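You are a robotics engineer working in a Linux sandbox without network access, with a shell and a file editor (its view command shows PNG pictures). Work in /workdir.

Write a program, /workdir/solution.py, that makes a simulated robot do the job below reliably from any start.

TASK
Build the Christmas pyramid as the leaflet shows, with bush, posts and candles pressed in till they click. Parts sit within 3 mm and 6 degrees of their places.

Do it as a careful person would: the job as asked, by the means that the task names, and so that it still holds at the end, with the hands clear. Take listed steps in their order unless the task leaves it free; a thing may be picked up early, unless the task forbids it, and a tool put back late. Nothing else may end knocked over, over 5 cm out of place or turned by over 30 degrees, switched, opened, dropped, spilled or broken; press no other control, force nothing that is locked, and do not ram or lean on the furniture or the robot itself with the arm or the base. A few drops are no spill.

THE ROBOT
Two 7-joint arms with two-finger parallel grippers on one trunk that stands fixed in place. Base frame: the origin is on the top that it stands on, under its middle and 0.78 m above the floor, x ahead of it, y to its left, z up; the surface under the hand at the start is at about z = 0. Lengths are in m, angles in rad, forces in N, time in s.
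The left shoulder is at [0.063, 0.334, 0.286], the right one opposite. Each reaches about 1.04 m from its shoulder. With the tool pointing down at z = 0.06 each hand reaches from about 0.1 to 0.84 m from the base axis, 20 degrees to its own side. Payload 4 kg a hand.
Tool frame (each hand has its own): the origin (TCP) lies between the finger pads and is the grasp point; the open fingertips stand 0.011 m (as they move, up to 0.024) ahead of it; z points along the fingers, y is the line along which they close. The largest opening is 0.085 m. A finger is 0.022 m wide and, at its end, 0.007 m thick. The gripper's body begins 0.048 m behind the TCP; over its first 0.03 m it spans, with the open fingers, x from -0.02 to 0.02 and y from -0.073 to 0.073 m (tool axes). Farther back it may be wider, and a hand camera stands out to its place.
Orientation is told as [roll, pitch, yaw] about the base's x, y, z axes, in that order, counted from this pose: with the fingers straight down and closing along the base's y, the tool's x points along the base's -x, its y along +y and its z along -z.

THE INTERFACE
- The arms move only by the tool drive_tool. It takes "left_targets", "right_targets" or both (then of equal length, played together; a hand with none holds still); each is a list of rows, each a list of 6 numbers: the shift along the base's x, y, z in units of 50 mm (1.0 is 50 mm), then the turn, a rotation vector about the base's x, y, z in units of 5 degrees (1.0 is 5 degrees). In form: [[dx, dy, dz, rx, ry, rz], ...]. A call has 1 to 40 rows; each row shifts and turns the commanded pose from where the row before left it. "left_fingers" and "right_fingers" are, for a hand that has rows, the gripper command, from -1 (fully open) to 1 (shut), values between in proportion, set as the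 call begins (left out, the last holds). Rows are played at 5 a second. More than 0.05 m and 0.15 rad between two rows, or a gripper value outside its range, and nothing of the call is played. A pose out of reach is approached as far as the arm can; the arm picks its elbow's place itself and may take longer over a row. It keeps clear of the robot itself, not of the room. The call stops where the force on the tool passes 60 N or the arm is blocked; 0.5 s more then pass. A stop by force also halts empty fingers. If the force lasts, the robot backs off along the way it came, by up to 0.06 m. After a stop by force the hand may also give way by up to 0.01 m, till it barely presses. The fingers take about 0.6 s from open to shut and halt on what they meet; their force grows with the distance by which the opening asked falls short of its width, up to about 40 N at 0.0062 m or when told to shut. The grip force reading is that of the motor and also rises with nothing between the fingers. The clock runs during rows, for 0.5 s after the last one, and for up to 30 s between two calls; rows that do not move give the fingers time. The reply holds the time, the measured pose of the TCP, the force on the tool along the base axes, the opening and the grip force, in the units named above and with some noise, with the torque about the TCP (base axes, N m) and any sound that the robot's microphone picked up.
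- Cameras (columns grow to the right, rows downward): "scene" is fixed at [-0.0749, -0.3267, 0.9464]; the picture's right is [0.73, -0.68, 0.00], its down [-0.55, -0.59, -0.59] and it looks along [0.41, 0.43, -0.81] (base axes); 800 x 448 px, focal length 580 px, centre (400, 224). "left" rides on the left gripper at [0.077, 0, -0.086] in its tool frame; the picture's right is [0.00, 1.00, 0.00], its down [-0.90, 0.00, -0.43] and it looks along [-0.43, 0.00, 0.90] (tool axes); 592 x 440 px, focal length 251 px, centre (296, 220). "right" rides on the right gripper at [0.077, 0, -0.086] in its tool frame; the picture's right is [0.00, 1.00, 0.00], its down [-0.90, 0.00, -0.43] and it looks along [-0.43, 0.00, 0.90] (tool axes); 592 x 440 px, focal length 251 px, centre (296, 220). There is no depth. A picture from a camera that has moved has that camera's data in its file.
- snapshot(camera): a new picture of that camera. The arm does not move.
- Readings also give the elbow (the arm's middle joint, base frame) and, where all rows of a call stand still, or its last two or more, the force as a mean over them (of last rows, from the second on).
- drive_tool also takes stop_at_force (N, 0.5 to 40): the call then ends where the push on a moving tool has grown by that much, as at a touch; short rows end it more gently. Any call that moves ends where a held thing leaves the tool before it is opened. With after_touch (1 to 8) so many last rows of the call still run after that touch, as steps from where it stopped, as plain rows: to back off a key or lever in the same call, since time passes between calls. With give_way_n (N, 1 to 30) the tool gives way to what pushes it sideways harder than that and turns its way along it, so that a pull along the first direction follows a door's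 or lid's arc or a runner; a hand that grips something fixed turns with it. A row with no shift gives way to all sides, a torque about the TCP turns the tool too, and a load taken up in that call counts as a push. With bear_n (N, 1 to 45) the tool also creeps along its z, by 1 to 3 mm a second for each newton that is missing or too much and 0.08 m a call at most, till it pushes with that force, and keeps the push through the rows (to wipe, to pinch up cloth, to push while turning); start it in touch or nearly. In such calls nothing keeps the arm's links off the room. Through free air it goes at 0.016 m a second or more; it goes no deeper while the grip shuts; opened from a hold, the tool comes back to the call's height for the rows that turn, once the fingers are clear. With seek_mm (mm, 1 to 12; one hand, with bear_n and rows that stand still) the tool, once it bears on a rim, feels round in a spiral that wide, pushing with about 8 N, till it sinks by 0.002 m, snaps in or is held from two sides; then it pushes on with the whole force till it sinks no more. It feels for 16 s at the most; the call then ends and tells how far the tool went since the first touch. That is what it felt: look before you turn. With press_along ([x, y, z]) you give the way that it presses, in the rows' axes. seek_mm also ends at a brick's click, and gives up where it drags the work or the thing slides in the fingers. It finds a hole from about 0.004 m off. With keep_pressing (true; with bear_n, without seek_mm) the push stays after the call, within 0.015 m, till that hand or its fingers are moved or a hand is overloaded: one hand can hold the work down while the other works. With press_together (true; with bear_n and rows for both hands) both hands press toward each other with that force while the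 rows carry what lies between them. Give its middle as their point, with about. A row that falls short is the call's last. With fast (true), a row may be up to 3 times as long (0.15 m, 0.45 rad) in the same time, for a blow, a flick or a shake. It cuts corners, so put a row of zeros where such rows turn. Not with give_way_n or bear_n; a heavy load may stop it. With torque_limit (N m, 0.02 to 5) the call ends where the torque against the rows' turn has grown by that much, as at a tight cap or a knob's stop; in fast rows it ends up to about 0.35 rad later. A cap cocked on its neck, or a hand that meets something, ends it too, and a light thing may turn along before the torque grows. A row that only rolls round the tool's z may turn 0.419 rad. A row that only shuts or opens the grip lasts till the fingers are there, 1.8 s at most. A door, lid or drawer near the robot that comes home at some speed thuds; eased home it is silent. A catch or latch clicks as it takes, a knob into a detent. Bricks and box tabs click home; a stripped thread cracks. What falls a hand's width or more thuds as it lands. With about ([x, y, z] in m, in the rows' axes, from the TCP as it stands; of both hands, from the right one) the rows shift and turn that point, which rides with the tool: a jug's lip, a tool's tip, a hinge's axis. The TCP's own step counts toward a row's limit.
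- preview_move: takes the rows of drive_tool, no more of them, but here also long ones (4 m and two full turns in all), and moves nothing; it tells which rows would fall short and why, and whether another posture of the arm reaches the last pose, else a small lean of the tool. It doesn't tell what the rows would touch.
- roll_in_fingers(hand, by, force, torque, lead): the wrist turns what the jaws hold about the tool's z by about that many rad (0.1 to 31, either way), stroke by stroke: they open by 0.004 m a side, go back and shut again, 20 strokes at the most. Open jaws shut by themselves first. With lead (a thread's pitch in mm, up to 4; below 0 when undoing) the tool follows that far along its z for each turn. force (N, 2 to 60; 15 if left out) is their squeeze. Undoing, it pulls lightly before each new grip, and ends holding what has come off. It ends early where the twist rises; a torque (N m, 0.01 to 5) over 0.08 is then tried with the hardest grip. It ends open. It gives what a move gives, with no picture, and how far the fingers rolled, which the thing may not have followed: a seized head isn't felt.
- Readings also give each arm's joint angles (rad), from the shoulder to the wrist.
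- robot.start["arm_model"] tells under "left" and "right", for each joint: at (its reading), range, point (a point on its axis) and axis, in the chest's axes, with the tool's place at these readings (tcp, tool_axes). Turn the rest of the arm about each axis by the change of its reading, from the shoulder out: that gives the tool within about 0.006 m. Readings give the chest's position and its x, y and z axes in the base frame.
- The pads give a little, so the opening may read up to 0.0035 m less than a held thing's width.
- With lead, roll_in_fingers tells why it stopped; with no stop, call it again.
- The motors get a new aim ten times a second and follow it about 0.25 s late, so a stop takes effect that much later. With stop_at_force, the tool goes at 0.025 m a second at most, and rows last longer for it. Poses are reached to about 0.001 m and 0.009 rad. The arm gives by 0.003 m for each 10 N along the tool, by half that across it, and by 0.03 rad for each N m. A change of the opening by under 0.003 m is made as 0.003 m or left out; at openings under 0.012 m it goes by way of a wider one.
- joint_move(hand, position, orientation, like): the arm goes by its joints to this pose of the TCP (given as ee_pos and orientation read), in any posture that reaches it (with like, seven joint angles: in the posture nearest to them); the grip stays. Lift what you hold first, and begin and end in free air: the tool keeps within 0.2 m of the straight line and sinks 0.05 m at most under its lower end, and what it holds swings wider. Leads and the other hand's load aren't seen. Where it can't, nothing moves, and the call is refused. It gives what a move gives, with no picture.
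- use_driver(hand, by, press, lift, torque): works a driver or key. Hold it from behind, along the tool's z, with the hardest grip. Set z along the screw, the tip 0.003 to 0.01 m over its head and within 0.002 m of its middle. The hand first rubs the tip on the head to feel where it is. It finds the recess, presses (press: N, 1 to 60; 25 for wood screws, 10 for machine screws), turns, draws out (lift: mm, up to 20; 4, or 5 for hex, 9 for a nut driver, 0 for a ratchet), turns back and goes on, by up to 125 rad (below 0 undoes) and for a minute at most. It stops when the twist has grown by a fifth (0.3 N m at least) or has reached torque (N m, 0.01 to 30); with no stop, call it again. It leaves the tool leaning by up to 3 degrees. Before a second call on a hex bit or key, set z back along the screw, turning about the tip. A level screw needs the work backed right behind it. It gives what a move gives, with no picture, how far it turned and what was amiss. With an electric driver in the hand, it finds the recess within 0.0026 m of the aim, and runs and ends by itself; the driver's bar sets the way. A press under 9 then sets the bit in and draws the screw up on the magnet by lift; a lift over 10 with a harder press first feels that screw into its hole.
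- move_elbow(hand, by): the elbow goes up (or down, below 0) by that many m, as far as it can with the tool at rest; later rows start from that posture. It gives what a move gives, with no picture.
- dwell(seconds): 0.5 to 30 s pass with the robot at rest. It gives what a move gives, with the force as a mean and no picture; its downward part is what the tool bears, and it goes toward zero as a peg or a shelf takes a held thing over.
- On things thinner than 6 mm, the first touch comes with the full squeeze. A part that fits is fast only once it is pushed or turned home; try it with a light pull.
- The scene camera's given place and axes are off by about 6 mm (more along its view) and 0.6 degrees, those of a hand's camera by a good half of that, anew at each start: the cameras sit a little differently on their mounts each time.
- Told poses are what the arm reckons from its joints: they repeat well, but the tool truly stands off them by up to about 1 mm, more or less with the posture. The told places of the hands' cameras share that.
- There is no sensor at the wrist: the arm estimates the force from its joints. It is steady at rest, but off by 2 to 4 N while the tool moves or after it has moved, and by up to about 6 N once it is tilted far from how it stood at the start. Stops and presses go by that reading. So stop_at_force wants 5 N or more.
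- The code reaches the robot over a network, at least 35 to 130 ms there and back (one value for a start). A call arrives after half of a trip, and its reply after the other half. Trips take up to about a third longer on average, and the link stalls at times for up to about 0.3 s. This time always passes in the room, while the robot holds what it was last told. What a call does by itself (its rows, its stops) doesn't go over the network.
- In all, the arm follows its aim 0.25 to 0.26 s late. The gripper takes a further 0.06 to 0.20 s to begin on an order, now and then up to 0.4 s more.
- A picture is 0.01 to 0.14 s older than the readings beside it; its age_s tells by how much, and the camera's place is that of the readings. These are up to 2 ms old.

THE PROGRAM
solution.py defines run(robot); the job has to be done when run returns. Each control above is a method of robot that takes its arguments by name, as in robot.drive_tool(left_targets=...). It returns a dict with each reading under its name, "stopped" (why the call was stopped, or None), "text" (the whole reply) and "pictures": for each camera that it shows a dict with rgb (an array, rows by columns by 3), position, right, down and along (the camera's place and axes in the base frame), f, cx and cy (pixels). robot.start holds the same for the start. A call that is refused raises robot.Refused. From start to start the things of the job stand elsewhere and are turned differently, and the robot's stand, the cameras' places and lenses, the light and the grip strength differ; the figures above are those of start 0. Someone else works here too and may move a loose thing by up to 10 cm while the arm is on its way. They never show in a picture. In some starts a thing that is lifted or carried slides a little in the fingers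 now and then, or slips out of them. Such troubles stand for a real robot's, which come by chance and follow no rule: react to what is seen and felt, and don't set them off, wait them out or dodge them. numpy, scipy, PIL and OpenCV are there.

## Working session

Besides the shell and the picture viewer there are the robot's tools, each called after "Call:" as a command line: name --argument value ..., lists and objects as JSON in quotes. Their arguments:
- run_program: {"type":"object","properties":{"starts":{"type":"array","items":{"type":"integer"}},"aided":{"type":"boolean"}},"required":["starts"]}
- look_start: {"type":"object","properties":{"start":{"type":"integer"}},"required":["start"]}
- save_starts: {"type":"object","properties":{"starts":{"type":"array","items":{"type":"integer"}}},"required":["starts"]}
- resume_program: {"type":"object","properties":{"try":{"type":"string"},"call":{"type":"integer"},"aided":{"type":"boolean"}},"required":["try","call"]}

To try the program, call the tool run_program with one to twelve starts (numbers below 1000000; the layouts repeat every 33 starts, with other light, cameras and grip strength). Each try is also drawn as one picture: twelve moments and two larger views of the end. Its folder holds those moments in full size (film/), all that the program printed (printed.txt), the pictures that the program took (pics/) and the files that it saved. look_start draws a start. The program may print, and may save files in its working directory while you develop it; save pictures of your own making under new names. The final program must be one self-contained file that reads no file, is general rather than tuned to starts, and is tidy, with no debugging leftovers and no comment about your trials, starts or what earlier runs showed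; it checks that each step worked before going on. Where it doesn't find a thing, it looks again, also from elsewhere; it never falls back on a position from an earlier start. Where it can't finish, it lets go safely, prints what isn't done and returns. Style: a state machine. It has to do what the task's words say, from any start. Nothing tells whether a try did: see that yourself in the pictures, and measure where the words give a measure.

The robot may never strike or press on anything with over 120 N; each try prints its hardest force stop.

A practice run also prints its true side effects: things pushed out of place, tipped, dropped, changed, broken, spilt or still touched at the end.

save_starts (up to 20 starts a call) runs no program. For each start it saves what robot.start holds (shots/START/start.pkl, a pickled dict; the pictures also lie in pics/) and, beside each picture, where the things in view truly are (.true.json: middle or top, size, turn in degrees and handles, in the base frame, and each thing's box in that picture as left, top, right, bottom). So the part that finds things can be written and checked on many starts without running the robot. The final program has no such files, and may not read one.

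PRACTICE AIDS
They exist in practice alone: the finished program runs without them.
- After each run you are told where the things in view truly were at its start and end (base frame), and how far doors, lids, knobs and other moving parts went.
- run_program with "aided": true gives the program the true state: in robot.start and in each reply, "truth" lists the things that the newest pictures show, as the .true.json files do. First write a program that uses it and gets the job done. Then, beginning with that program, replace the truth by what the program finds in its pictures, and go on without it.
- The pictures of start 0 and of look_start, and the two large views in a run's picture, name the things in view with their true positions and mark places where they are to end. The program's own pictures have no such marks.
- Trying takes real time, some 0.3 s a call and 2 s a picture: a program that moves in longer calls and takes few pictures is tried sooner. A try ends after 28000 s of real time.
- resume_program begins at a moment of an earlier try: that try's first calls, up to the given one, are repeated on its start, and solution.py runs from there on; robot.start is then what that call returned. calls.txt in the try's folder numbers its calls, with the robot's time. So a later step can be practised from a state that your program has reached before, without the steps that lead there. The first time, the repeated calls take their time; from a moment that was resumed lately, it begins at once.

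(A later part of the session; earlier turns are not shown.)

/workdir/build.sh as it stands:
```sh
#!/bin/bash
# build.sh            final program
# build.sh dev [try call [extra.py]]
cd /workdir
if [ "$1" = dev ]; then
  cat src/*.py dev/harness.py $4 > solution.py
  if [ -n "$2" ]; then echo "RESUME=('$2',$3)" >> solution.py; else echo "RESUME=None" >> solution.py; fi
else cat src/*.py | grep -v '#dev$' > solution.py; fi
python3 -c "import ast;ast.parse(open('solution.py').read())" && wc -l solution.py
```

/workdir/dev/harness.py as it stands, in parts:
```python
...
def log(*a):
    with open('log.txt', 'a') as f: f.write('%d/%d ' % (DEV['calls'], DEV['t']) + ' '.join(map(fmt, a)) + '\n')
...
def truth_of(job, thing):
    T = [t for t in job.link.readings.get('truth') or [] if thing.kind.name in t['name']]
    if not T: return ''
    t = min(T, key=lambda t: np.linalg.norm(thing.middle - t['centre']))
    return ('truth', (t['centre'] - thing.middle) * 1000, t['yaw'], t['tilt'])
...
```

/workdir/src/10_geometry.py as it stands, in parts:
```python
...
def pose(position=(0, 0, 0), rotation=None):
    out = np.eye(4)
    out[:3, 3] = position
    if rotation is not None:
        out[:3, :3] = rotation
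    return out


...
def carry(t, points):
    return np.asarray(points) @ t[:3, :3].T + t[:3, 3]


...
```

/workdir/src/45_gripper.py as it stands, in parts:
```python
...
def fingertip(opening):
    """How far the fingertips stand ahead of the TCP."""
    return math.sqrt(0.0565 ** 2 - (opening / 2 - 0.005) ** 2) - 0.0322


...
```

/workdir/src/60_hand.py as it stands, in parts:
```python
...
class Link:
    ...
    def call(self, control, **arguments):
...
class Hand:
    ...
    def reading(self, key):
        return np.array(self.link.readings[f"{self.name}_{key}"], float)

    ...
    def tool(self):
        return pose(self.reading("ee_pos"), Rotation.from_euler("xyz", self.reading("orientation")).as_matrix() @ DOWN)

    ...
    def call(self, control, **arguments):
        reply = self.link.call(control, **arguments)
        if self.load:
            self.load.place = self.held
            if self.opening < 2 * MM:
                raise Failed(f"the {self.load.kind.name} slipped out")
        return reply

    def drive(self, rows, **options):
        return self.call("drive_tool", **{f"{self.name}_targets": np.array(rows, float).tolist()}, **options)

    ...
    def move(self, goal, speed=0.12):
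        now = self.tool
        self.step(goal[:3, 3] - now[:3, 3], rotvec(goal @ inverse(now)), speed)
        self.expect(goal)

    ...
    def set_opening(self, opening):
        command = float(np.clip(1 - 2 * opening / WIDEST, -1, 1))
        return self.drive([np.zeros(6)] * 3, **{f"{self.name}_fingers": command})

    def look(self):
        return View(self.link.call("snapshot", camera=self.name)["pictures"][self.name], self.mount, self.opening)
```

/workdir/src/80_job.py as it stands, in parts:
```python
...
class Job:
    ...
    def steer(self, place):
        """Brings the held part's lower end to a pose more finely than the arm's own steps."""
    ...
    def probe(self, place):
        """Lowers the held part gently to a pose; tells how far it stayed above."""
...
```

```bash
cd /workdir; cat src/60_hand.py src/65_world.py src/70_plan.py
```

```text
# ---------------------------------------------------------------- the arms

class Failed(Exception):
    """Something did not go as planned; the state machine takes it from there."""


class NoWay(Failed):
    """A hand cannot get to a pose."""


class Link:
    """The robot, with its newest readings."""

    def __init__(self, robot):
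        self.robot, self.readings = robot, dict(robot.start)

    def call(self, control, **arguments):
        try:
            reply = getattr(self.robot, control)(**arguments)
        except self.robot.Refused as refusal:
            raise NoWay(f"{control} was refused: {refusal}") from refusal
        self.readings.update(reply)
        return reply


class Hand:
    """One arm with its gripper, its camera and the part that it holds."""

    def __init__(self, link, name):
        self.link, self.name, self.side = link, name, 1 if name == "left" else -1
        self.arm = Kinematics(link.readings["arm_model"][name], np.array(link.readings["chest position"]))
        self.mount = Mount()
        self.load = self.grip = None

    def reading(self, key):
        return np.array(self.link.readings[f"{self.name}_{key}"], float)

    @property
    def tool(self):
        return pose(self.reading("ee_pos"), Rotation.from_euler("xyz", self.reading("orientation")).as_matrix() @ DOWN)

    @property
    def joints(self):
        return self.reading("joint angles")

    @property
    def opening(self):
        return float(self.reading("grip_width"))

    @property
    def held(self):
        """The pose of the part in the fingers."""
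        return self.tool @ self.grip

    def call(self, control, **arguments):
        reply = self.link.call(control, **arguments)
        if self.load:
            self.load.place = self.held
            if self.opening < 2 * MM:
                raise Failed(f"the {self.load.kind.name} slipped out")
        return reply

    def drive(self, rows, **options):
        return self.call("drive_tool", **{f"{self.name}_targets": np.array(rows, float).tolist()}, **options)

    def step(self, shift, spin=(0, 0, 0), speed=0.12, **options):
        """Shifts and turns the tool in a straight line."""
        count = max(np.linalg.norm(shift) / (0.2 * speed), np.linalg.norm(spin) / 0.1)
        count = min(39, max(1, math.ceil(count)))
        row = np.r_[np.divide(shift, 0.05), np.divide(spin, 5 * DEG)] / count
        return self.drive([row] * count + [np.zeros(6)], **options)

    def move(self, goal, speed=0.12):
        now = self.tool
        self.step(goal[:3, 3] - now[:3, 3], rotvec(goal @ inverse(now)), speed)
        self.expect(goal)

    def move_joints(self, goal, joints):
        self.call("joint_move", hand=self.name, position=goal[:3, 3].tolist(), like=joints.tolist(),
                  orientation=Rotation.from_matrix(goal[:3, :3] @ DOWN).as_euler("xyz").tolist())
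        self.expect(goal)

    def expect(self, goal):
        distance, angle = gap(self.tool, goal)
        if distance > 4 * MM or angle > 2.5 * DEG:
            raise NoWay(f"the {self.name} hand ended {distance / MM:.0f} mm and {angle / DEG:.0f} degrees short")

    def set_opening(self, opening):
        command = float(np.clip(1 - 2 * opening / WIDEST, -1, 1))
        return self.drive([np.zeros(6)] * 3, **{f"{self.name}_fingers": command})

    def look(self):
        return View(self.link.call("snapshot", camera=self.name)["pictures"][self.name], self.mount, self.opening)


# ---------------------------------------------------------------- what stands where

@dataclass(eq=False)
class Thing:
    kind: Kind
    place: np.ndarray
    parent: "Thing" = None      # what it has been fitted to
    seat: int = None

    @property
    def body(self):
        return self.kind.shape, self.place

    @property
    def middle(self):
        return carry(self.place, self.kind.shape.middle)


def block(x0, x1, y0, y1, height, place=None):
    """A keep-out zone on the table; sizes in m."""
    return Shape([Prism("pad", np.array(rect(x0, x1, y0, y1)) / MM, -50, height / MM)], 200), pose() if place is None else place


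def segment_distance(points, a, b):
    share = np.clip((points - a) @ (b - a) / ((b - a) @ (b - a)), 0, 1)
    return np.linalg.norm(points - a - np.outer(share, b - a), axis=1)


class World:
    """The parts, and the zones that the hands keep out of."""

    FAR = 0.04

    def __init__(self, hands):
        self.hands, self.things, self.stands = hands, [], []
        self.mat = None
        self.zones = [block(-0.2, 1.0, -0.9, 0.9, 0.19), block(0.58, 1.0, -0.5, 0.5, 0.28)]

    def furnish(self, mat, foot):
        """Replaces the blanket zones by the leaflet behind the mat and the clutter beside it."""
        self.mat = mat
        corners = carry(mat[1], mat[0].solids[0].outline)
        (_, right, _), (back, _, _) = corners.min(0), corners.max(0)
        leaflet = Shape([Prism("pad", [(0, -50), (300, -50), (300, 275), (150, 275), (0, 10)], -185, 185,
                               pose(rotation=np.array([X, Z, -Y]).T))], 200)
        self.zones = [(leaflet, pose((back, foot[1, 3], 0))),
                      block(0.44, 0.9, right - 0.6, right - 0.025, 0.075), block(0.1, 0.9, right - 0.6, right - 0.13, 0.16),
                      block(0.1, 0.44, right - 0.6, right - 0.035, 0.055)]

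    def all(self, kind):
        return [t for t in self.things if t.kind is kind]

    def bodies(self, *skipped):
        return [t.body for t in self.things if t not in skipped] + self.stands

    def shift(self, thing, place):
        """Moves a thing together with all that has been fitted to it."""
        for child in self.things:
            if child.parent is thing:
                self.shift(child, place @ inverse(thing.place) @ child.place)
        thing.place = place

    def floor(self, point):
        slab, place = self.mat
        return place[2, 3] if slab.distance(carry(inverse(place), [(point[0], point[1], 0)]))[0] < 0 else 0.0

    def height(self, shape, place):
        """How far a shape stays over the table and the mat."""
        points = carry(place, shape.skin)
        if self.mat is None or points[:, 2].min() > self.FAR:
            return points[:, 2].min()
        return min(points[:, 2].min(), self.mat[0].distance(carry(inverse(self.mat[1]), points)).min())

    def clearance(self, shape, place, hand, skipped=()):
        """How near a shape comes to the things, the zones and the robot, up to FAR."""
        points, back, least = carry(place, shape.skin), inverse(place), self.FAR
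        low, high = points.min(0) - least, points.max(0) + least
        for other, where in self.bodies(*skipped):
            centre = carry(where, other.middle)
            if np.all(centre + other.radius > low) and np.all(centre - other.radius < high):
                skin = carry(where, other.skin)
                skin = skin[((skin > low) & (skin < high)).all(1)]
                if len(skin):
                    least = min(least, shape.distance(carry(back, skin)).min())
        for zone, where in self.zones:
            least = min(least, zone.distance(carry(inverse(where), points)).min())
        links = [((0, 0, 0), (0, 0, 0.13), 0.075), ((0, 0, 0.13), (-0.07, 0, 0.9), 0.04)]
        for other in self.hands:
            shoulder = other.arm.shoulder
            links.append((shoulder * (1, 1, 0), shoulder, 0.062))
            if other is not hand:
                elbow, wrist, tool = other.arm.forward(other.joints)
                links += [(shoulder, elbow, 0.075), (elbow, wrist, 0.075), (wrist, tool[:3, 3], 0.1)]
        return min(least, *(segment_distance(points, np.array(a), np.array(b)).min() - r for a, b, r in links))

    def room(self, hand, tool):
        """The least distance of a hand and its load, at this tool pose, from anything."""
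        bodies = [(hand_shape(half_mm(hand.opening)), tool)]
        if hand.load:
            bodies.append((hand.load.kind.shape, tool @ hand.grip))
        return min(min(self.clearance(*body, hand, [hand.load]), self.height(*body)) for body in bodies)

    def passable(self, hand, start, goal, margin):
        count = 2 + int(gap(start, goal)[0] / 0.025)
        return all(self.room(hand, between(start, goal, share)) > margin for share in np.linspace(0, 1, count)[1:])


def travel(world, hand, goal):
    """Takes a hand to a tool pose: up as little as needed, across by its joints, and down."""
    start, rises = hand.tool, (0, 0.03, 0.06, 0.1, 0.15, 0.21, 0.28)
    final = hand.arm.best(goal)[0]

    def ends(tool, like):
        for rise in rises:
            raised = shifted(tool, rise * Z)
            joints = hand.arm.nearest(raised, like)
            if joints is None or rise and not world.passable(hand, tool, raised, 2 * MM):
                return
            if world.room(hand, raised) > 0.02:
                yield rise, raised, joints

    routes = sorted(itertools.product(ends(start, hand.joints), ends(goal, final)), key=lambda r: r[0][0] + r[1][0])
    for (rise, lifted, first), (drop, over, last) in routes:
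        first = first if rise else hand.joints
        tools = [hand.arm.forward(first + share * (last - first))[2]
                 for share in steps(max(abs(last - first).max(), 4 * gap(lifted, over)[0]), 0.1)]
        if min(t[2, 3] for t in tools) < min(lifted[2, 3], over[2, 3]) - 0.035:
            continue
        if all(world.room(hand, tool) > 0.02 for tool in tools):
            if gap(hand.tool, lifted)[0] > 5 * MM:
                hand.move(lifted)
            hand.move_joints(over, last)
            if drop:
                hand.move(goal)
            return
    raise NoWay(f"the {hand.name} hand has no clear way")


def sees(hand, tool, points, blockers):
    """The share of the points that a hand's camera would have in plain view."""
    camera = tool @ LENS
    seen = carry(inverse(camera), points)
    plain = (abs(seen[:, 0]) < 1.0 * seen[:, 2]) & (abs(seen[:, 1]) < 0.78 * seen[:, 2])
    bodies = [(jaws_shape(half_mm(hand.opening)), tool), *blockers]
    if hand.load:
        bodies.append((hand.load.kind.shape, tool @ hand.grip))
    for shape, place in bodies:
        back = inverse(place)
        if segment_distance(carry(place, [shape.middle]), camera[:3, 3], points.mean(0))[0] < shape.radius + 0.02:
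            plain &= ~shape.hides(carry(back, points), carry(back, camera[:3, 3]))
    return plain.mean()


def viewpoints(world, hand, base, point, skipped, count):
    """Tool poses near a base pose that show a point from directions as different as may be."""
    points, blockers = point + 8 * MM * circle(6), world.bodies(hand.load, *skipped)
    like, choices = hand.arm.best(base)[0], []
    for rise, reach, way in itertools.product((0.02, 0.06), (0.05, 0.09), circle(8)):
        tool = shifted(base, rise * Z + reach * way)
        share = sees(hand, tool, points, blockers)
        if share > 0.6 and hand.arm.nearest(tool, like) is not None and world.room(hand, tool) > 0.012:
            eye = carry(tool, LENS[:3, 3]) - point
            choices.append((tool, unit(eye), share - 2.5 * np.linalg.norm(eye)))
    chosen, directions = [], [unit(carry(base, LENS[:3, 3]) - point)] if count == 1 else []
    while choices and len(chosen) < count:
        tool, direction, _ = choices.pop(int(np.argmax(
            [merit + 1.5 * min([0.6] + [np.linalg.norm(look - d) for d in directions]) for _, look, merit in choices])))
        chosen.append(tool)
        directions.append(direction)
    return chosen


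def go(world, hand, goal):
    """Moves a hand straight to a pose close by, and else travels there."""
    distance, angle = gap(hand.tool, goal)
    joints = hand.arm.nearest(goal, hand.joints)
    if distance < 0.2 and angle < 0.3 and joints is not None and world.passable(hand, hand.tool, goal, 4 * MM):
        hand.move(goal)
    else:
        travel(world, hand, goal)


# ---------------------------------------------------------------- the leaflet's steps, and ways to grip

@dataclass
class Step:
    kind: Kind
    parent: Kind
    seats: list         # poses in the parent's frame
    depth: float        # the way from the first touch to the seat
    clicks: bool = False


def seat(x, y, z, yaw=0.0):
    return pose(np.array([x, y, z]) * MM, turn(Z * yaw))


STEPS = [
    Step(BUSH, FOOT, [seat(0, 0, 20)], 8 * MM, True),
    Step(SPINDLE, FOOT, [seat(0, 0, 20)], 23 * MM),
    Step(TURNTABLE, SPINDLE, [seat(0, 0, 26, math.pi)], 150 * MM),
    Step(SPRUCE, TURNTABLE, [seat(*at, 6.3) for at in SPRUCE_RINGS], 5.7 * MM),
    Step(POST, FOOT, [seat(*at, 20) for at in POST_SOCKETS], 10 * MM, True),
    Step(BEAM, FOOT, [seat(0, 0, 152, math.pi / 2)], 44 * MM),
    Step(CANDLE, FOOT, [seat(*at, 20) for at in CANDLE_CUPS], 11 * MM, True),
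    Step(HUB, SPINDLE, [seat(0, 0, 152.5)], 23.5 * MM),
    Step(VANE, HUB, [shifted(frame, 6 * MM * Z) for frame in VANE_SOCKETS], 12 * MM),
]


@dataclass(eq=False)
class Grasp:
    tool: np.ndarray    # in the part's frame
    point: np.ndarray
    width: float
    cost: float


def pinch(point, width, reach, pitches, cost=0.0, yaws=(0,), roll=0):
    """Grasps on a point of a part, with the fingertips `reach` mm beyond it."""
    point, grasps = np.array(point) * MM, []
    for yaw, pitch in itertools.product(yaws, pitches):
        rotation = turn(X * roll * DEG) @ tool_turn(yaw * DEG, pitch * DEG)
        tool = pose(point + (reach * MM - fingertip(width * MM)) * rotation[:, 2], rotation)
        grasps.append(Grasp(tool, point, width * MM, cost + abs(pitch) / 30))
    return grasps


SLANTS = (0, 12, -12, 25, -25, 40, -40, 55, -55)
GRASPS = {
    BUSH: pinch((0, 0, 17), 19.8, 6, (0,)) + pinch((0, 0, 19), 19.8, 3, SLANTS[1:], 0.5),
    SPINDLE: pinch((0, 0, 120), 7.1, 15, SLANTS),
    TURNTABLE: pinch((0, 0, 21), 20, 4, (50, 58, -42), yaws=(0, 60)) + pinch((0, 0, 20), 20, 9, (0,), yaws=(0, 30, 60, 90)),
    SPRUCE: pinch((0, 0, 26), 22.4, 7, SLANTS),
    POST: pinch((0, 0, 100), 15, 15, (0,)) + pinch((0, 0, 105), 15, 8, SLANTS[1:], 0.5),
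    BEAM: pinch((0, 0, 7), 26, 4, (0,)) + pinch((0, 0, 7), 26, 1.5, (0, 12, -12), 0.5)
    + pinch((30, 0, 7), 26, 4, (0,), 0.8, (0, 180)) + pinch((0, 0, 9), 26, 1.5, SLANTS[3:7], 0.5),
    CANDLE: pinch((0, 0, 45), 13.2, 15, (0,)) + pinch((0, 0, 48), 13.2, 6, SLANTS[1:], 0.5),
    HUB: pinch((0, 0, 28), 17.2, 7, (0,), yaws=(0, 30)) + pinch((0, 0, 30), 17.2, 4, SLANTS[1:5], 0.5),
    VANE: pinch((14, 0, 18.5), 7.9, 4, SLANTS[:5]) + pinch((14, 0, 18.5), 7.9, 1.5, SLANTS[:7], 0.4)
    + pinch((14, 0, 18.5), 7.9, 4, SLANTS[:5], 0.7, (180,)) + pinch((14, 0, 18.5), 7.9, 1.5, SLANTS[:7], 1.1, (180,))
    + pinch((19, 0, 18.5), 11.1, 3, SLANTS[:5], 0, (0, 180), 90) + pinch((19, 0, 18.5), 7.9, 3, SLANTS[:5], 0, (0, 180), 180),
}


@dataclass
class Reach:
    """One way for a hand to stand at a part."""
    place: np.ndarray
    tool: np.ndarray
    joints: np.ndarray
    opening: float
    cost: float


@dataclass
class Plan:
    hand: Hand
    thing: Thing
    grasp: Grasp
    take: Reach
    put: Reach
    seat: int           # None where the part is only set down to be gripped anew
    cost: float


BACK = 0.05


def backed(tool, distance=BACK):
    return tool @ pose(-distance * Z)


def judge(world, hand, thing, grasp, tool, rise):
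    """The opening for a grasp at this tool pose and what its nearness to other things costs."""
    shut = hand_shape(half_mm(grasp.width))
    if world.height(shut, tool) < 1.2 * MM:
        return 0.0, math.inf
    least = min(world.clearance(shut, shifted(tool, share * rise * Z), hand, [thing]) for share in (0, 0.3, 0.6, 1))
    best = 0.0, math.inf
    for slack in (8 * MM, 5 * MM, 3 * MM):
        opening = grasp.width + 2 * slack
        spread = hand_shape(half_mm(opening))
        if least < 1.5 * MM or world.height(spread, tool) < 1.2 * MM:
            continue
        room = min(least, *(world.clearance(spread, backed(tool, d), hand, [thing]) for d in (0, 0.015, 0.03, BACK)))
        cost = 3 * max(0.0, 1 - room / 0.012) ** 2 + 60 * (8 * MM - slack)
        if room > 1.5 * MM and cost < best[1]:
            best = opening, cost
        if room > 0.008:
            break
    return best


def best_reach(world, hand, thing, grasp, places, rise, like, limit, banned=()):
    """The cheapest way to stand with a grasp at one of these poses of the part, if any costs less than the limit."""
    choices, best = [], None
    for place in places:
        tool = place @ grasp.tool
        if tool[2, 2] > -0.35 or any(h is hand and sum(gap(tool, t)) < 0.2 for h, t in banned):
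            continue
        joints, cost = hand.arm.best(tool)
        if cost < limit and all(hand.arm.nearest(t, joints) is not None
                                for t in (backed(tool), shifted(tool, (rise + 0.04) * Z))):
            choices.append((cost + 0.12 * abs(joints - like).max() + 0.8 * (1 + tool[2, 2]), place, tool, joints))
    for cost, place, tool, joints in sorted(choices, key=lambda choice: choice[0]):
        if cost >= limit:
            break
        opening, extra = judge(world, hand, thing, grasp, tool, rise)
        if cost + extra < limit:
            limit, best = cost + extra, Reach(place, tool, joints, opening, cost + extra)
    return best


def likenesses(kind, place):
    return [place @ spin for spin in kind.turns()]


def lift_of(kind):
    """How far a part is lifted straight up to clear its stand."""
    return 0.03 if kind in STANDS else 0.025


def plan_move(world, hands, thing, goals, rise, banned, limit=12.0):
    """The cheapest plan to take a thing to one of the goals, which are pairs of a seat's number and a pose."""
    best = None
    for grasp, (extra, hand) in itertools.product(sorted(GRASPS[thing.kind], key=lambda g: g.cost), hands):
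        cost = grasp.cost + extra
        take = cost < limit and best_reach(world, hand, thing, grasp, likenesses(thing.kind, thing.place),
                                           lift_of(thing.kind), hand.joints, limit - cost, banned)
        for number, goal in goals if take else ():
            put = best_reach(world, hand, thing, grasp, likenesses(thing.kind, goal), rise, take.joints,
                             limit - cost - take.cost, banned)
            if put:
                limit = cost + take.cost + put.cost
                best = Plan(hand, thing, grasp, take, put, number, limit)
    return best
```

```bash
cd /workdir; cat src/80_job.py dev/harness.py dev/dv.py dev/fake.py; ls runs/012_start2 runs/012_start2/*; tail -22 runs/012_start2/calls.txt | cut -c1-250
```

```text
# ---------------------------------------------------------------- the job

class State(enum.Enum):
    SURVEY = enum.auto()
    FIND = enum.auto()
    CHOOSE = enum.auto()
    APPROACH = enum.auto()
    GRASP = enum.auto()
    ALIGN = enum.auto()
    INSERT = enum.auto()
    RELEASE = enum.auto()
    FINISH = enum.auto()
    END = enum.auto()


SURVEY_SPOTS = [(0.23, 0.57, 0), (0.40, 0.52, 10), (0.40, 0.32, 10), (0.40, 0.10, 10), (0.25, 0.08, 0)]
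FOUND = 0.42


def facing(point, rotation, distance):
    """The tool pose at which the camera has a point well in view."""
    return pose(point - rotation @ (LENS[:3, 3] + distance * unit((-0.17, 0, 1))), rotation)


def level(vector):
    return vector * (1, 1, 0)


class Job:
    def __init__(self, robot):
        self.link = Link(robot)
        self.hands = [Hand(self.link, name) for name in HANDS]
        self.world = World(self.hands)
        self.active = self.foot = self.plan = self.step = None
        self.survey, self.views, self.banned = [], [], []

    def run(self, state=State.SURVEY):
        while state is not State.END:
            checkpoint(self, state)  #dev
            state = getattr(self, "on_" + state.name.lower())()

    # ------------------------------------------------------------ helpers

    def park(self, hand):
        travel(self.world, hand, pose((0.30, 0.63 * hand.side, 0.33), tool_turn(math.pi + 0.5 * hand.side)))

    def use(self, hand):
        """Makes room for a hand by parking the other."""
        if self.active is not hand:
            self.park(next(h for h in self.hands if h is not hand))
            self.active = hand

    def look_from(self, hand, tools):
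        views = []
        for tool in tools:
            try:
                go(self.world, hand, tool)
            except NoWay as trouble:
                log('skipped view', trouble)  #dev
                continue
            views.append(hand.look())
        return views

    def calibrate_camera(self, hand):
        point, tools = self.foot.middle, []
        heading = math.pi + 0.5 * math.atan2(*(point - hand.arm.shoulder)[1::-1])
        for yaw, pitch, roll in ((70, 0, 0), (40, 18, 0), (20, 0, 25), (0, -12, 0), (-20, 0, -22), (-50, 15, 0), (-80, 0, 0)):
            tool = facing(point, tool_turn(heading + hand.side * yaw * DEG, pitch * DEG, hand.side * roll * DEG), 0.35)
            if hand.arm.best(tool)[1] < 2 and self.world.room(hand, tool) > 0.01:
                tools.append(tool)
        views = self.look_from(hand, tools)
        self.foot.place = calibrate(hand.mount, views, FOOT.shape, self.foot.place)
        spots = carry(self.foot.place, 0.04 * circle(40) + 0.02 * Z)
        colours = np.concatenate([v.lookup(v.rgb, v.project(spots)) for v in views])
        hand.mount.cast[:2] = np.median(tones(colours), 0)[:2] - (0.365, 0.27)
        log('calibrated', hand.name, len(views), eul(hand.mount.error), eul(self.foot.place), hand.mount.cast, [refine(FOOT.shape, self.foot.place, [v], [.001] * 3 + [.001] * 3, slacks=(1, 1, .8)).score for v in views])  #dev

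    def measure_grip(self, views):
        """Fits the held part's pose in the fingers."""
        hand, grasp = self.plan.hand, self.plan.grasp
        view = views[-1]
        others = self.world.bodies(hand.load)
        spread = (1.0 * MM, 0.5 * MM, 0.5 * MM, 0.7 * DEG, 1.5 * DEG, 0.7 * DEG)
        fit = refine(hand.load.kind.shape, view.tool @ hand.grip, [view], spread, others, axes=view.tool[:3, :3], pivot=grasp.point)
        log('grip', fit.score, fit.count, eul(inverse(view.tool) @ fit.place @ inverse(hand.grip)), 'tip', (inverse(view.tool) @ fit.place - hand.grip)[:3, 3] * 1000)  #dev
        show('grip', view, [(hand.load.kind.shape, fit.place)], others)  #dev
        self.link.offset = inverse(view.tool) @ hand.tool  #dev
        hand.grip = inverse(hand.tool) @ fit.place
        hand.load.place = hand.held

    def measure_parent(self, views):
        """Fits the foot and what turns on it, up to the part that takes the present step's part."""
        world, parent = self.world, self.step.parent
        hand = self.plan.hand
        chain = [FOOT] if parent is FOOT and self.step.kind is not BEAM else [FOOT, SPINDLE]
        chain += [parent] if parent not in chain else []
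        for kind in chain:
            thing = world.all(kind)[0]
            others = world.bodies(thing, hand.load)
            if hand.load:
                others = others + [(hand.load.kind.shape, hand.grip, True)]
            if kind is FOOT:
                fit = refine(kind.shape, thing.place, views, [2 * MM] * 2 + [1 * MM] + [0.1 * DEG] * 2 + [1.5 * DEG], others)
            elif kind is SPINDLE:
                pivot = 0.012 * Z
                starts = [nudge(thing.place, np.r_[0, 0, 0, w * DEG], carry(thing.place, pivot)) for w in [0 * X, *1.2 * circle(6), *2.4 * circle(10)]]
                fit = max((refine(kind.shape, s, views, [0.4 * MM] * 2 + [0.7 * MM] + [1.5 * DEG] * 2 + [0.01 * DEG], others, pivot=pivot) for s in starts), key=lambda f: f.score)
            else:
                period = 2 * math.pi / kind.folds
                starts = [thing.place @ pose(rotation=turn(Z * a)) for a in (steps(period, 10 * DEG) - 0.5) * period]
                fit = max((refine(kind.shape, s, views, [1.5 * MM] * 2 + [1 * MM] + [2 * DEG] * 2 + [8 * DEG], others) for s in starts), key=lambda f: f.score)
            log('parent', kind.name, fit.score, fit.count, eul(fit.place), 'moved', eul(inverse(thing.place) @ fit.place))  #dev
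            if fit.score > 0.3:
                world.shift(thing, fit.place)
        for v in views: show('parent', v, [world.all(k)[0].body for k in chain], others, carry(self.goal(), self.step.depth * Z))  #dev

    def goal(self):
        """The seat's pose, turned as the plan has the part go in."""
        step, plan = self.step, self.plan
        place = self.world.all(step.parent)[0].place @ step.seats[plan.seat]
        if not step.kind.folds:
            return pose(place[:3, 3], swing(plan.put.place[:3, 2], place[:3, 2]) @ plan.put.place[:3, :3])
        return min(likenesses(step.kind, place), key=lambda p: gap(p, plan.put.place)[1])

    def steer(self, place):
        """Brings the held part's lower end to a pose more finely than the arm's own steps."""
        hand = self.plan.hand
        hand.move(place @ inverse(hand.grip), 0.06)
        tilt = np.zeros(3)
        for _ in range(6):
            miss = level(place[:3, 3] - hand.held[:3, 3])
            log('  miss', miss * 1000)  #dev
            if np.linalg.norm(miss) < 0.25 * MM:
                break
            lever = hand.held[2, 3] - hand.tool[2, 3]
            spin = np.cross(Z, miss) / lever
            if np.linalg.norm(miss) > 0.7 * MM or np.linalg.norm(tilt + spin) > 1.6 * DEG:
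                hand.step(miss)
            else:
                hand.step(np.zeros(3), spin)
                tilt += spin

    # ------------------------------------------------------------ states

    def on_survey(self):
        for hand in self.hands:
            self.use(hand)
            views = self.look_from(hand, [pose((x, y * hand.side, 0.3), tool_turn(math.pi, pitch * DEG))
                                          for x, y, pitch in SURVEY_SPOTS])
            self.survey += views
            if not self.foot:
                fit = search(FOOT, views, (0.2, 0.55, -0.3, 0.35), lambda point: 0.008)[0]
                self.foot = Thing(FOOT, min(likenesses(FOOT, fit.place), key=lambda p: abs(yaw_of(p))))
            self.calibrate_camera(hand)
        return State.FIND

    def on_find(self):
        world = self.world
        world.things = [self.foot]
        world.furnish(find_mat(self.survey, self.foot.place), self.foot.place)
        box = (0.03, 0.62, self.foot.place[1, 3] - 0.5, self.foot.place[1, 3] + 0.55)
        for kind in (TURNTABLE, HUB, BEAM, POST, SPINDLE, CANDLE, SPRUCE, VANE, BUSH, VANE_HOLDER):
            fits = search(stood(kind) if kind in STANDS else kind, self.survey, box, world.floor, world.bodies(), kind.count)
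            log('found', kind.name, [f.score for f in fits[:kind.count + 1]], [eul(f.place) for f in fits[:kind.count]] if kind is not VANE_HOLDER else '')  #dev
            for fit in fits[:kind.count]:
                if fit.score > FOUND:
                    world.things.append(Thing(kind, fit.place))
                    if kind in STANDS:
                        world.stands.append((Shape([STANDS[kind]]), fit.place))
        self.survey = []
        return State.CHOOSE

    def on_choose(self):
        world = self.world
        self.step = next((s for s in STEPS if sum(bool(t.parent) for t in world.all(s.kind)) < s.kind.count), None)
        if not self.step:
            return State.FINISH
        step = self.step
        parent, taken = world.all(step.parent)[0], [t.seat for t in world.all(step.kind) if t.parent]
        goals = [(n, parent.place @ s) for n, s in enumerate(step.seats) if n not in taken]
        hands = sorted(((0.0 if h is self.active else 0.7, h) for h in self.hands), key=lambda pair: pair[0])
        self.plan = None
        for thing in world.all(step.kind):
            if not thing.parent:
                limit = self.plan.cost if self.plan else 12.0
                self.plan = plan_move(world, hands, thing, goals, step.depth + 0.01, self.banned, limit) or self.plan
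        if not self.plan:
            raise Failed(f"no way to take a {step.kind.name} to its place")
        p = self.plan; log('PLAN', step.kind.name, p.hand.name, 'seat', p.seat, 'cost', p.cost, p.take.cost, p.put.cost, 'grasp', tooleul(p.grasp.tool), 'take', tooleul(p.take.tool), p.take.opening * 1000, 'put', tooleul(p.put.tool), p.put.opening * 1000)  #dev
        return State.APPROACH

    def on_approach(self):
        world, plan = self.world, self.plan
        hand, thing = plan.hand, plan.thing
        self.use(hand)
        hand.set_opening(plan.take.opening)
        hover = backed(plan.take.tool)
        point = carry(plan.take.place, plan.grasp.point)
        self.views = self.look_from(hand, viewpoints(world, hand, hover, point, [thing], 1) + [hover])
        fit = locate(thing.kind, plan.take.place, self.views, world.floor, world.bodies(thing))
        log('close', fit.score, fit.count, eul(fit.place), 'moved', eul(inverse(plan.take.place) @ fit.place))  #dev
        for v in self.views: show('close', v, [(thing.kind.shape, fit.place)], world.bodies(thing))  #dev
        if fit.score < 0.35:
            near = search(thing.kind, self.views, (point[0] - 0.14, point[0] + 0.14, point[1] - 0.14, point[1] + 0.14), world.floor, world.bodies(thing))
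            if not near or near[0].score < FOUND:
                raise Failed(f"the {thing.kind.name} is not where it was")
            thing.place = near[0].place
            return State.CHOOSE
        thing.place = fit.place
        if not thing.kind.folds:
            thing.place = pose(fit.place[:3, 3], swing(plan.take.place[:3, 2], fit.place[:3, 2]) @ plan.take.place[:3, :3])
        return State.GRASP

    def on_grasp(self):
        plan = self.plan
        hand, thing, grasp = plan.hand, plan.thing, plan.grasp
        tool = thing.place @ grasp.tool
        hand.move(backed(tool, 0.03))
        hand.move(tool, 0.06)
        off = inverse(tool) @ hand.tool
        hand.set_opening(0)
        log('grasped', hand.opening * 1000, 'of', grasp.width * 1000, eul(off), hand.reading('wrist_force'))  #dev
        if abs(hand.opening - grasp.width + 1 * MM) > 3.5 * MM:
            raise Failed(f"the fingers missed the {thing.kind.name}")
        hand.load = thing
        hand.grip = inverse(grasp.tool @ pose(off[:3, 3] * (1, 0, 1), turn(rotvec(off) * Y)))
        self.measure_grip([hand.look()])  #dev
        hand.step(lift_of(thing.kind) * Z, speed=0.06)
        return State.ALIGN

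    def on_align(self):
        world, plan, step = self.world, self.plan, self.step
        hand = plan.hand

        def above(height):
            return self.goal() @ pose((step.depth + height) * Z)

        hidden = step.kind in (TURNTABLE, BEAM, HUB)
        base = above(0.012) @ inverse(hand.grip)
        views = self.look_from(hand, viewpoints(world, hand, base, above(0)[:3, 3], world.all(step.parent) + world.all(BUSH) + world.all(SPINDLE) * hidden, 1 + hidden))
        self.measure_grip(views)
        self.measure_parent(views)
        go(world, hand, above(0.012) @ inverse(hand.grip))
        if not hidden:
            hand.move(above(0.005) @ inverse(hand.grip))
            views.append(hand.look())
            self.measure_grip(views)
            self.measure_parent(views)
        return State.INSERT

    def probe(self, place):
        """Lowers the held part gently to a pose; tells how far it stayed above."""
        hand = self.plan.hand
        axis = place[:3, 2]
        way = (hand.held[:3, 3] - place[:3, 3]) @ axis
        reply = hand.step(-way * axis, speed=0.02)
        short = (hand.held[:3, 3] - place[:3, 3]) @ axis
        log('  probe', way * 1000, 'short', short * 1000, 'off', level(hand.held[:3, 3] - place[:3, 3]) * 1000, hand.reading('wrist_force'), reply.get('heard'))  #dev
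        return short

    def seek(self, force, width):
        hand = self.plan.hand
        reply = hand.drive([np.zeros(6)] * 3, bear_n=force, seek_mm=width, press_along=(-self.goal()[:3, 2]).tolist())
        log('  seek', (hand.held[:3, 3] - self.goal()[:3, 3]) * 1000, reply['stopped'], reply.get('heard'), reply.get(f'the {hand.name} tool went since the first touch'))  #dev
        return reply

    def on_insert(self):
        plan, step = self.plan, self.step
        hand, goal = plan.hand, self.goal()

        def at(height):
            return goal @ pose(height * Z)

        if step.kind is BEAM:
            spindle = self.world.all(SPINDLE)[0].place
            tip, shoulder = carry(spindle, 0.176 * Z), carry(spindle, 0.1525 * Z)
            self.steer(pose(tip + 0.004 * Z, goal[:3, :3]))
            self.probe(pose(tip - 0.008 * Z, goal[:3, :3]))
            self.steer(pose(shoulder + 0.003 * Z, goal[:3, :3]))
            self.probe(pose(shoulder - 0.003 * Z, goal[:3, :3]))
            self.steer(at(0.017))
            mouth = 0.015
        else:
            self.steer(at(step.depth + 0.003))
            mouth = step.depth
        if self.probe(at(mouth - 0.004)) > 1.8 * MM:
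            self.seek(10, 3)
        if step.kind is TURNTABLE:
            self.probe(at(0.130))
            self.steer(at(0.129))
            if self.probe(at(0.122)) > 1.8 * MM:
                self.seek(10, 3)
            hand.step(at(0.004)[:3, 3] - hand.held[:3, 3], speed=0.03, stop_at_force=10)
            log('  slid', (hand.held[:3, 3] - goal[:3, 3]) * 1000, hand.link.readings['stopped'])  #dev
        self.probe(at(-0.0015))
        if step.clicks:
            for force in (20, 32, 45):
                reply = hand.drive([np.zeros(6)] * 6, bear_n=force, press_along=(-goal[:3, 2]).tolist())
                log('  press', force, (hand.held[:3, 3] - goal[:3, 3]) * 1000, reply['stopped'], reply.get('heard'), hand.reading('wrist_force'))  #dev
                if 'snap' in str(reply.get('heard')):
                    break
        return State.RELEASE

    def on_release(self):
        world, plan, step = self.world, self.plan, self.step
        hand, thing = plan.hand, plan.thing
        hand.load = None
        reply = hand.set_opening(plan.put.opening)
        hand.move(backed(hand.tool), 0.06)
        thing.place, thing.parent, thing.seat = self.goal(), world.all(step.parent)[0], plan.seat
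        views = [hand.look()]
        fit = refine(thing.kind.shape, thing.place, views, [1.5 * MM] * 3 + [2 * DEG] * 3, world.bodies(thing))
        log('placed', fit.score, fit.count, eul(inverse(thing.place) @ fit.place), reply.get('heard'), truth_of(self, thing))  #dev
        show('placed', views[0], [(thing.kind.shape, fit.place)], world.bodies(thing))  #dev
        return State.CHOOSE

    def on_finish(self):
        self.park(self.active)
        return State.END


def run(robot):
    Job(robot).run()


# ======== development harness
import os, pickle, time, traceback
np.set_printoptions(precision=2, suppress=True, linewidth=250)
DEV = dict(calls=0, t=0, pics=0, t0=time.time())
def fmt(a):
    if isinstance(a, (float, np.floating)): return '%.2f' % a
    if isinstance(a, np.ndarray): return '[' + ' '.join(('%.2f' if abs(a).max() < 3 else '%.1f') % x for x in a.ravel()) + ']'
    if isinstance(a, (list, tuple)): return '(' + ' '.join(map(fmt, a)) + ')'
    return str(a)
def log(*a):
    with open('log.txt', 'a') as f: f.write('%d/%d ' % (DEV['calls'], DEV['t']) + ' '.join(map(fmt, a)) + '\n')
def eul(T): return np.r_[T[:3, 3] * 1000, Rotation.from_matrix(T[:3, :3]).as_euler('xyz') / DEG]
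def tooleul(T): return np.r_[T[:3, 3] * 1000, Rotation.from_matrix(T[:3, :3] @ DOWN).as_euler('xyz') / DEG].round().astype(int).tolist()
def show(tag, v, items, others=(), c=None, size=360):
    sh, T = items[-1]; half = max(0.035, min(sh.radius * 1.15, 0.09)) if c is None else 0.045
    c = carry(T, sh.middle) if c is None else c
    uv = v.project(c); s = size / (2 * half * v.focal / max(0.03, carry(inverse(v.camera), c)[2])); org = uv - size / 2 / s
    im = cv2.warpAffine(v.rgb, np.array([[s, 0, -s * org[0]], [0, s, -s * org[1]]]), (size, size), flags=cv2.INTER_CUBIC)
    for sh, T in items:
        for q in (v.project(carry(T, v.contour(sh, T, [o for o in others if o[0] is not sh or o[1] is not T])[0])) - org) * s:
            if 0 < q.min() and q.max() < size: cv2.circle(im, tuple((q * 8).round().astype(int)), 6, (0, 255, 255), -1, cv2.LINE_AA, 3)
    DEV['pics'] += 1; name = '%04d_%03d_%s' % (DEV['calls'], DEV['pics'] % 1000, tag)
    cv2.putText(im, name, (3, 12), 0, 0.45, (255, 255, 0), 1)
    os.makedirs('o', exist_ok=True); cv2.imwrite('o/' + name + '.jpg', im[..., ::-1])
def truth_of(job, thing):
    T = [t for t in job.link.readings.get('truth') or [] if thing.kind.name in t['name']]
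    if not T: return ''
    t = min(T, key=lambda t: np.linalg.norm(thing.middle - t['centre']))
    return ('truth', (t['centre'] - thing.middle) * 1000, t['yaw'], t['tilt'])
def named():
    d = {k: v for k, v in globals().items() if isinstance(v, Kind)}
    d.update({k + '.shape': v.shape for k, v in list(d.items())})
    d.update({'step%d' % i: s for i, s in enumerate(STEPS)})
    d.update({k: v for k, v in globals().items() if isinstance(v, type) and v.__module__ == Kind.__module__})
    d.update({'State.' + s.name: s for s in State})
    return d
def checkpoint(job, state):
    if state.name not in ('CHOOSE', 'INSERT', 'ALIGN', 'FIND') or DEV.get('last') == DEV['calls']: return
    DEV['last'] = DEV['calls']
    ids = {id(v): k for k, v in named().items()}; ids[id(job.link)] = 'link'
    class P(pickle.Pickler):
        def persistent_id(s, o): return ids.get(id(o))
        def reducer_override(s, o):
            if id(type(o)) in ids and not isinstance(o, (type, enum.Enum)): return object.__new__, (type(o),), o.__dict__
            return NotImplemented
    os.makedirs('ck', exist_ok=True); views, job.views = job.views, []
    with open('ck/%d.pkl' % DEV['calls'], 'wb') as f: P(f).dump((job, state))
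    job.views = views
    log('--', state.name, 'cpu %.0f real %.0f' % (time.process_time(), time.time() - DEV['t0']))
def restore(path, link):
    d = named(); d['link'] = link
    class U(pickle.Unpickler):
        def persistent_load(s, k): return d[k]
    return U(open(path, 'rb')).load()
_call = Link.call
def call(self, control, **a):
    try: r = _call(self, control, **a)
    except Failed as e: log('REFUSED', e); raise
    DEV['calls'] += 1; DEV['t'] = self.readings['t']
    if r.get('stopped') or r.get('heard'): log('  !', control, r.get('stopped'), r.get('heard'))
    return r
Link.call = call
def run(robot):
    try:
        if RESUME:
            link = Link(robot); job, state = restore('/workdir/runs/%s/ck/%d.pkl' % RESUME, link); DEV['calls'] = RESUME[1]
            if 'experiment' in globals(): return experiment(job, state)
            job.run(state)
        else: Job(robot).run()
    except Exception:
        log(traceback.format_exc()); print(traceback.format_exc()[-300:])
    print('cpu %.0f real %.0f' % (time.process_time(), time.time() - DEV['t0']))
import glob,pickle,sys,time
for f in sorted(glob.glob('/workdir/src/[1-8]*.py')): exec(compile(open(f).read(),f,'exec'))
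np.set_printoptions(precision=3,suppress=True,linewidth=170)
def load(f):
    S=pickle.load(open(f,'rb'))
    for p in S:
        if p['rgb'].ndim<3: p['rgb']=cv2.imdecode(p['rgb'],1)
    return S
def told(p): return pose(p['position'],np.array([p['right'],p['down'],p['along']]).T)
def mont(ims,cols,out='/workdir/v/a.jpg'):
    ims=list(ims)
    while len(ims)%cols: ims.append(ims[0]*0)
    cv2.imwrite(out,np.vstack([np.hstack(ims[i:i+cols]) for i in range(0,len(ims),cols)])[...,::-1])
def label(im,t): cv2.putText(im,str(t),(3,14),0,0.5,(255,255,0),1); return im
def crop(p,c,half,size=440):
    T=inverse(told(p)); q=carry(T,c); u=p['cx']+p['f']*q[0]/q[2]; v=p['cy']+p['f']*q[1]/q[2]; s=size/(2*half*p['f']/q[2])
    return cv2.warpAffine(p['rgb'],np.array([[s,0,size/2-s*u],[0,s,size/2-s*v]]),(size,size),flags=cv2.INTER_CUBIC)
KN={'pyramid foot':FOOT,'steel spindle':SPINDLE,'white turntable':TURNTABLE,'turned spruce':SPRUCE,'cross beam':BEAM,'red hub':HUB,'wooden vane':VANE,'brass bush':BUSH,'turned post':POST,'pyramid candle':CANDLE}
def overlay(v,items,im=None,col=(0,255,255),s=1,org=(0,0)):
    im=v.rgb.copy() if im is None else im
    for sh,T in items:
        for q in (v.project(carry(T,v.contour(sh,T)[0]))-org)*s:
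            cv2.circle(im,tuple((q*8).round().astype(int)),6,col,-1,cv2.LINE_AA,3)
    return im
def zoom(v,items,c,half,size=300):
    uv=v.project(c); s=size/(2*half*v.focal/carry(inverse(v.camera),c)[2]); org=uv-size/2/s
    im=cv2.warpAffine(v.rgb,np.array([[s,0,-s*org[0]],[0,s,-s*org[1]]]),(size,size),flags=cv2.INTER_CUBIC)
    return overlay(v,items,im,s=s,org=org)
def eul(T): return np.r_[T[:3,3]*1000,Rotation.from_matrix(T[:3,:3]).as_euler('xyz')/DEG].round(1)
import pickle
class Fake:
    """kinematic stand-in for the robot, for planner tests"""
    class Refused(Exception): pass
    def __init__(s,n=2):
        s.start=pickle.load(open(f'/workdir/shots/{n}/start.pkl','rb')); s.r=dict(s.start); s.t=0
        s.k={h:Kinematics(s.start['arm_model'][h],np.array(s.start['chest position'])) for h in HANDS}
    def put(s,h,T,q):
        s.r[h+'_ee_pos']=T[:3,3]; s.r[h+'_orientation']=Rotation.from_matrix(T[:3,:3]@DOWN).as_euler('xyz'); s.r[h+'_joint angles']=q; s.r['t']=s.t; s.r['stopped']=None
        return s.r
    def joint_move(s,hand,position,orientation,like):
        s.t+=.7+abs(np.array(like)-s.r[hand+'_joint angles']).max()/.35
        return s.put(hand,pose(position,Rotation.from_euler('xyz',orientation).as_matrix()@DOWN),np.array(like))
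    def drive_tool(s,**a):
        h='left' if 'left_targets' in a else 'right'; d=np.sum(a[h+'_targets'],0); s.t+=.5+.2*len(a[h+'_targets'])
        T=pose(s.r[h+'_ee_pos']+d[:3]*.05,turn(d[3:]*5*DEG)@Rotation.from_euler('xyz',s.r[h+'_orientation']).as_matrix()@DOWN)
        if h+'_fingers' in a: s.r[h+'_grip_width']=.085*(1-a[h+'_fingers'])/2
        q=s.k[h].nearest(T,np.array(s.r[h+'_joint angles']))
        return s.put(h,T,q if q is not None else s.r[h+'_joint angles'])
runs/012_start2/calls.txt
runs/012_start2/film.png
runs/012_start2/log.txt
runs/012_start2/printed.txt
runs/012_start2/solution.py

runs/012_start2:
calls.txt
ck
film
film.png
log.txt
o
pics
printed.txt
solution.py

runs/012_start2/ck:
50.pkl
60.pkl
66.pkl

runs/012_start2/film:
00_0s.png
01_12s.png
02_23s.png
03_28s.png
04_41s.png
05_54s.png
06_66s.png
07_80s.png
08_91s.png
09_125s.png
10_139s.png
11_155s.png

runs/012_start2/o:
0055_001_close.jpg
0055_002_close.jpg
0059_003_grip.jpg
0063_004_grip.jpg
0063_005_parent.jpg
0066_006_grip.jpg
0066_007_parent.jpg
0066_008_parent.jpg

runs/012_start2/pics:
000_left.json
000_left.png
000_right.json
000_right.png
000_scene.json
000_scene.png
005_left.json
005_left.png
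007_left.json
007_left.png
010_left.json
010_left.png
012_left.json
012_left.png
015_left.json
015_left.png
018_left.json
018_left.png
020_left.json
020_left.png
023_left.json
023_left.png
025_left.json
025_left.png
028_left.json
028_left.png
030_left.json
030_left.png
033_left.json
033_left.png
037_right.json
037_right.png
039_right.json
039_right.png
042_right.json
042_right.png
045_right.json
045_right.png
047_right.json
047_right.png
050_right.json
050_right.png
052_right.json
052_right.png
055_right.json
055_right.png
057_right.json
057_right.png
060_right.json
060_right.png
063_right.json
063_right.png
065_right.json
065_right.png
069_right.json
069_right.png
071_right.json
071_right.png
076_right.json
076_right.png
080_right.json
080_right.png
084_right.json
084_right.png
54 129.3 s drive_tool
55 129.4 s snapshot
56 130.4 s drive_tool
57 131.8 s drive_tool
58 133.3 s drive_tool
59 133.4 s snapshot
60 134.8 s drive_tool
61 136.6 s drive_tool
62 138.7 s joint_move
63 138.7 s snapshot
64 140.4 s drive_tool
65 141.3 s drive_tool
66 141.4 s snapshot
67 142.4 s drive_tool
68 143.4 s drive_tool
69 144.5 s drive_tool
70 145.7 s drive_tool
71 147.4 s drive_tool
72 149.2 s drive_tool
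73 150.9 s drive_tool
74 153.3 s drive_tool
75 155.1 s drive_tool
```

```bash
cd /workdir; cat > dev/x1.py <<'E'
def experiment(job, state):
    plan, step = job.plan, job.step
    hand, goal = plan.hand, job.goal()
    at = lambda h: goal @ pose(h * Z)
    def rep(tag, r): log(tag, (hand.tool[:3,3] - goal[:3, 3]) * 1000, hand.reading('wrist_force'), hand.opening*1000, r.get('heard'), r['stopped'])
    job.steer(at(step.depth + 0.003))
    job.probe(at(step.depth - 0.004)); job.probe(at(-0.0015))
    r = hand.drive([np.zeros(6)] * 6, bear_n=20, press_along=[0,0,-1]); rep('press20', r); log(r['text'])
    r = hand.call('dwell', seconds=0.5); rep('dwell', r)
    r = hand.step(np.zeros(3)); rep('zero', r)
    r = hand.step(0.002*Z); rep('up2', r)
    hand.load = None
    r = hand.set_opening(plan.put.opening); rep('open', r)
    r = hand.step(0.03*Z); rep('up30', r)
    r = hand.set_opening(0); rep('shut', r)
    top = carry(goal, 0.023*Z)
    hand.move(pose(top + (fingertip(0)+0.004)*Z, hand.tool[:3,:3])); rep('over', r)
    r = hand.step(-0.005*Z, speed=0.02); rep('touch', r)
    for f in (15,25,35,45):
        r = hand.drive([np.zeros(6)] * 5, bear_n=f, press_along=[0,0,-1]); rep('press%d'%f, r)
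    log(r['text'])
    r = hand.call('dwell', seconds=0.5); rep('dwell', r)
    r = hand.step(0.03*Z); rep('up30', r)
    r = hand.step(0.01*Z); rep('up10', r)
    hand.look(); log(truth_of(job, plan.thing))
E
./build.sh dev 012_start2 66 dev/x1.py
```

```text
1664 solution.py
```

Call:
resume_program --try "012_start2" --call 66 --aided true

```text
start 2: the program ran to its end; ended at 167 s after 22 calls; force stops 0; side effects: none; picture: runs/013_start2/film.png
truly, at the start (base frame, m): pyramid foot middle [0.36, -0.08, 0.025], turned -90.0 degrees; steel spindle middle [0.47, -0.33, 0.097], turned -90.0 degrees; white turntable middle [0.253, -0.44, 0.023], turned 178.0 degrees; turned spruce middle [0.402, -0.232, 0.038], turned -90.0 degrees; turned spruce middle [0.402, -0.284, 0.038], turned -90.0 degrees; turned spruce middle [0.402, -0.336, 0.038], turned -90.0 degrees; cross beam middle [0.151, -0.085, 0.014], turned 138.0 degrees; red hub middle [0.401, 0.08, 0.027], turned -98.0 degrees; wooden vane middle [0.233, 0.336, 0.016], turned 148.0 degrees; wooden vane middle [0.253, 0.216, 0.022], turned -90.0 degrees; wooden vane middle [0.253, 0.15, 0.022], turned -90.0 degrees; wooden vane middle [0.332, 0.373, 0.013], turned 159.0 degrees; wooden vane middle [0.413, 0.216, 0.022], turned -90.0 degrees; wooden vane middle [0.413, 0.15, 0.022], turned -90.0 degrees; brass bush middle [0.337, 0.092, 0.021], turned 163.0 degrees; turned post middle [0.47, -0.21, 0.083], turned -90.0 degrees
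truly, at the end (base frame, m): pyramid foot middle [0.361, -0.079, 0.025], turned -90.0 degrees; steel spindle middle [0.47, -0.33, 0.097], turned -90.0 degrees; white turntable middle [0.253, -0.44, 0.023], turned 178.0 degrees; turned spruce middle [0.402, -0.232, 0.038], turned -90.0 degrees; turned spruce middle [0.402, -0.284, 0.038], turned -90.0 degrees; turned spruce middle [0.402, -0.336, 0.038], turned -90.0 degrees; cross beam middle [0.151, -0.085, 0.014], turned 138.0 degrees; red hub middle [0.401, 0.08, 0.027], turned -98.0 degrees; wooden vane middle [0.233, 0.336, 0.016], turned 148.0 degrees; wooden vane middle [0.253, 0.216, 0.022], turned -90.0 degrees; wooden vane middle [0.253, 0.15, 0.022], turned -90.0 degrees; wooden vane middle [0.332, 0.373, 0.013], turned 159.0 degrees; wooden vane middle [0.413, 0.216, 0.022], turned -90.0 degrees; wooden vane middle [0.413, 0.15, 0.022], turned -90.0 degrees; brass bush middle [0.361, -0.079, 0.041], turned 141.0 degrees; turned post middle [0.47, -0.21, 0.083], turned -90.0 degrees
```

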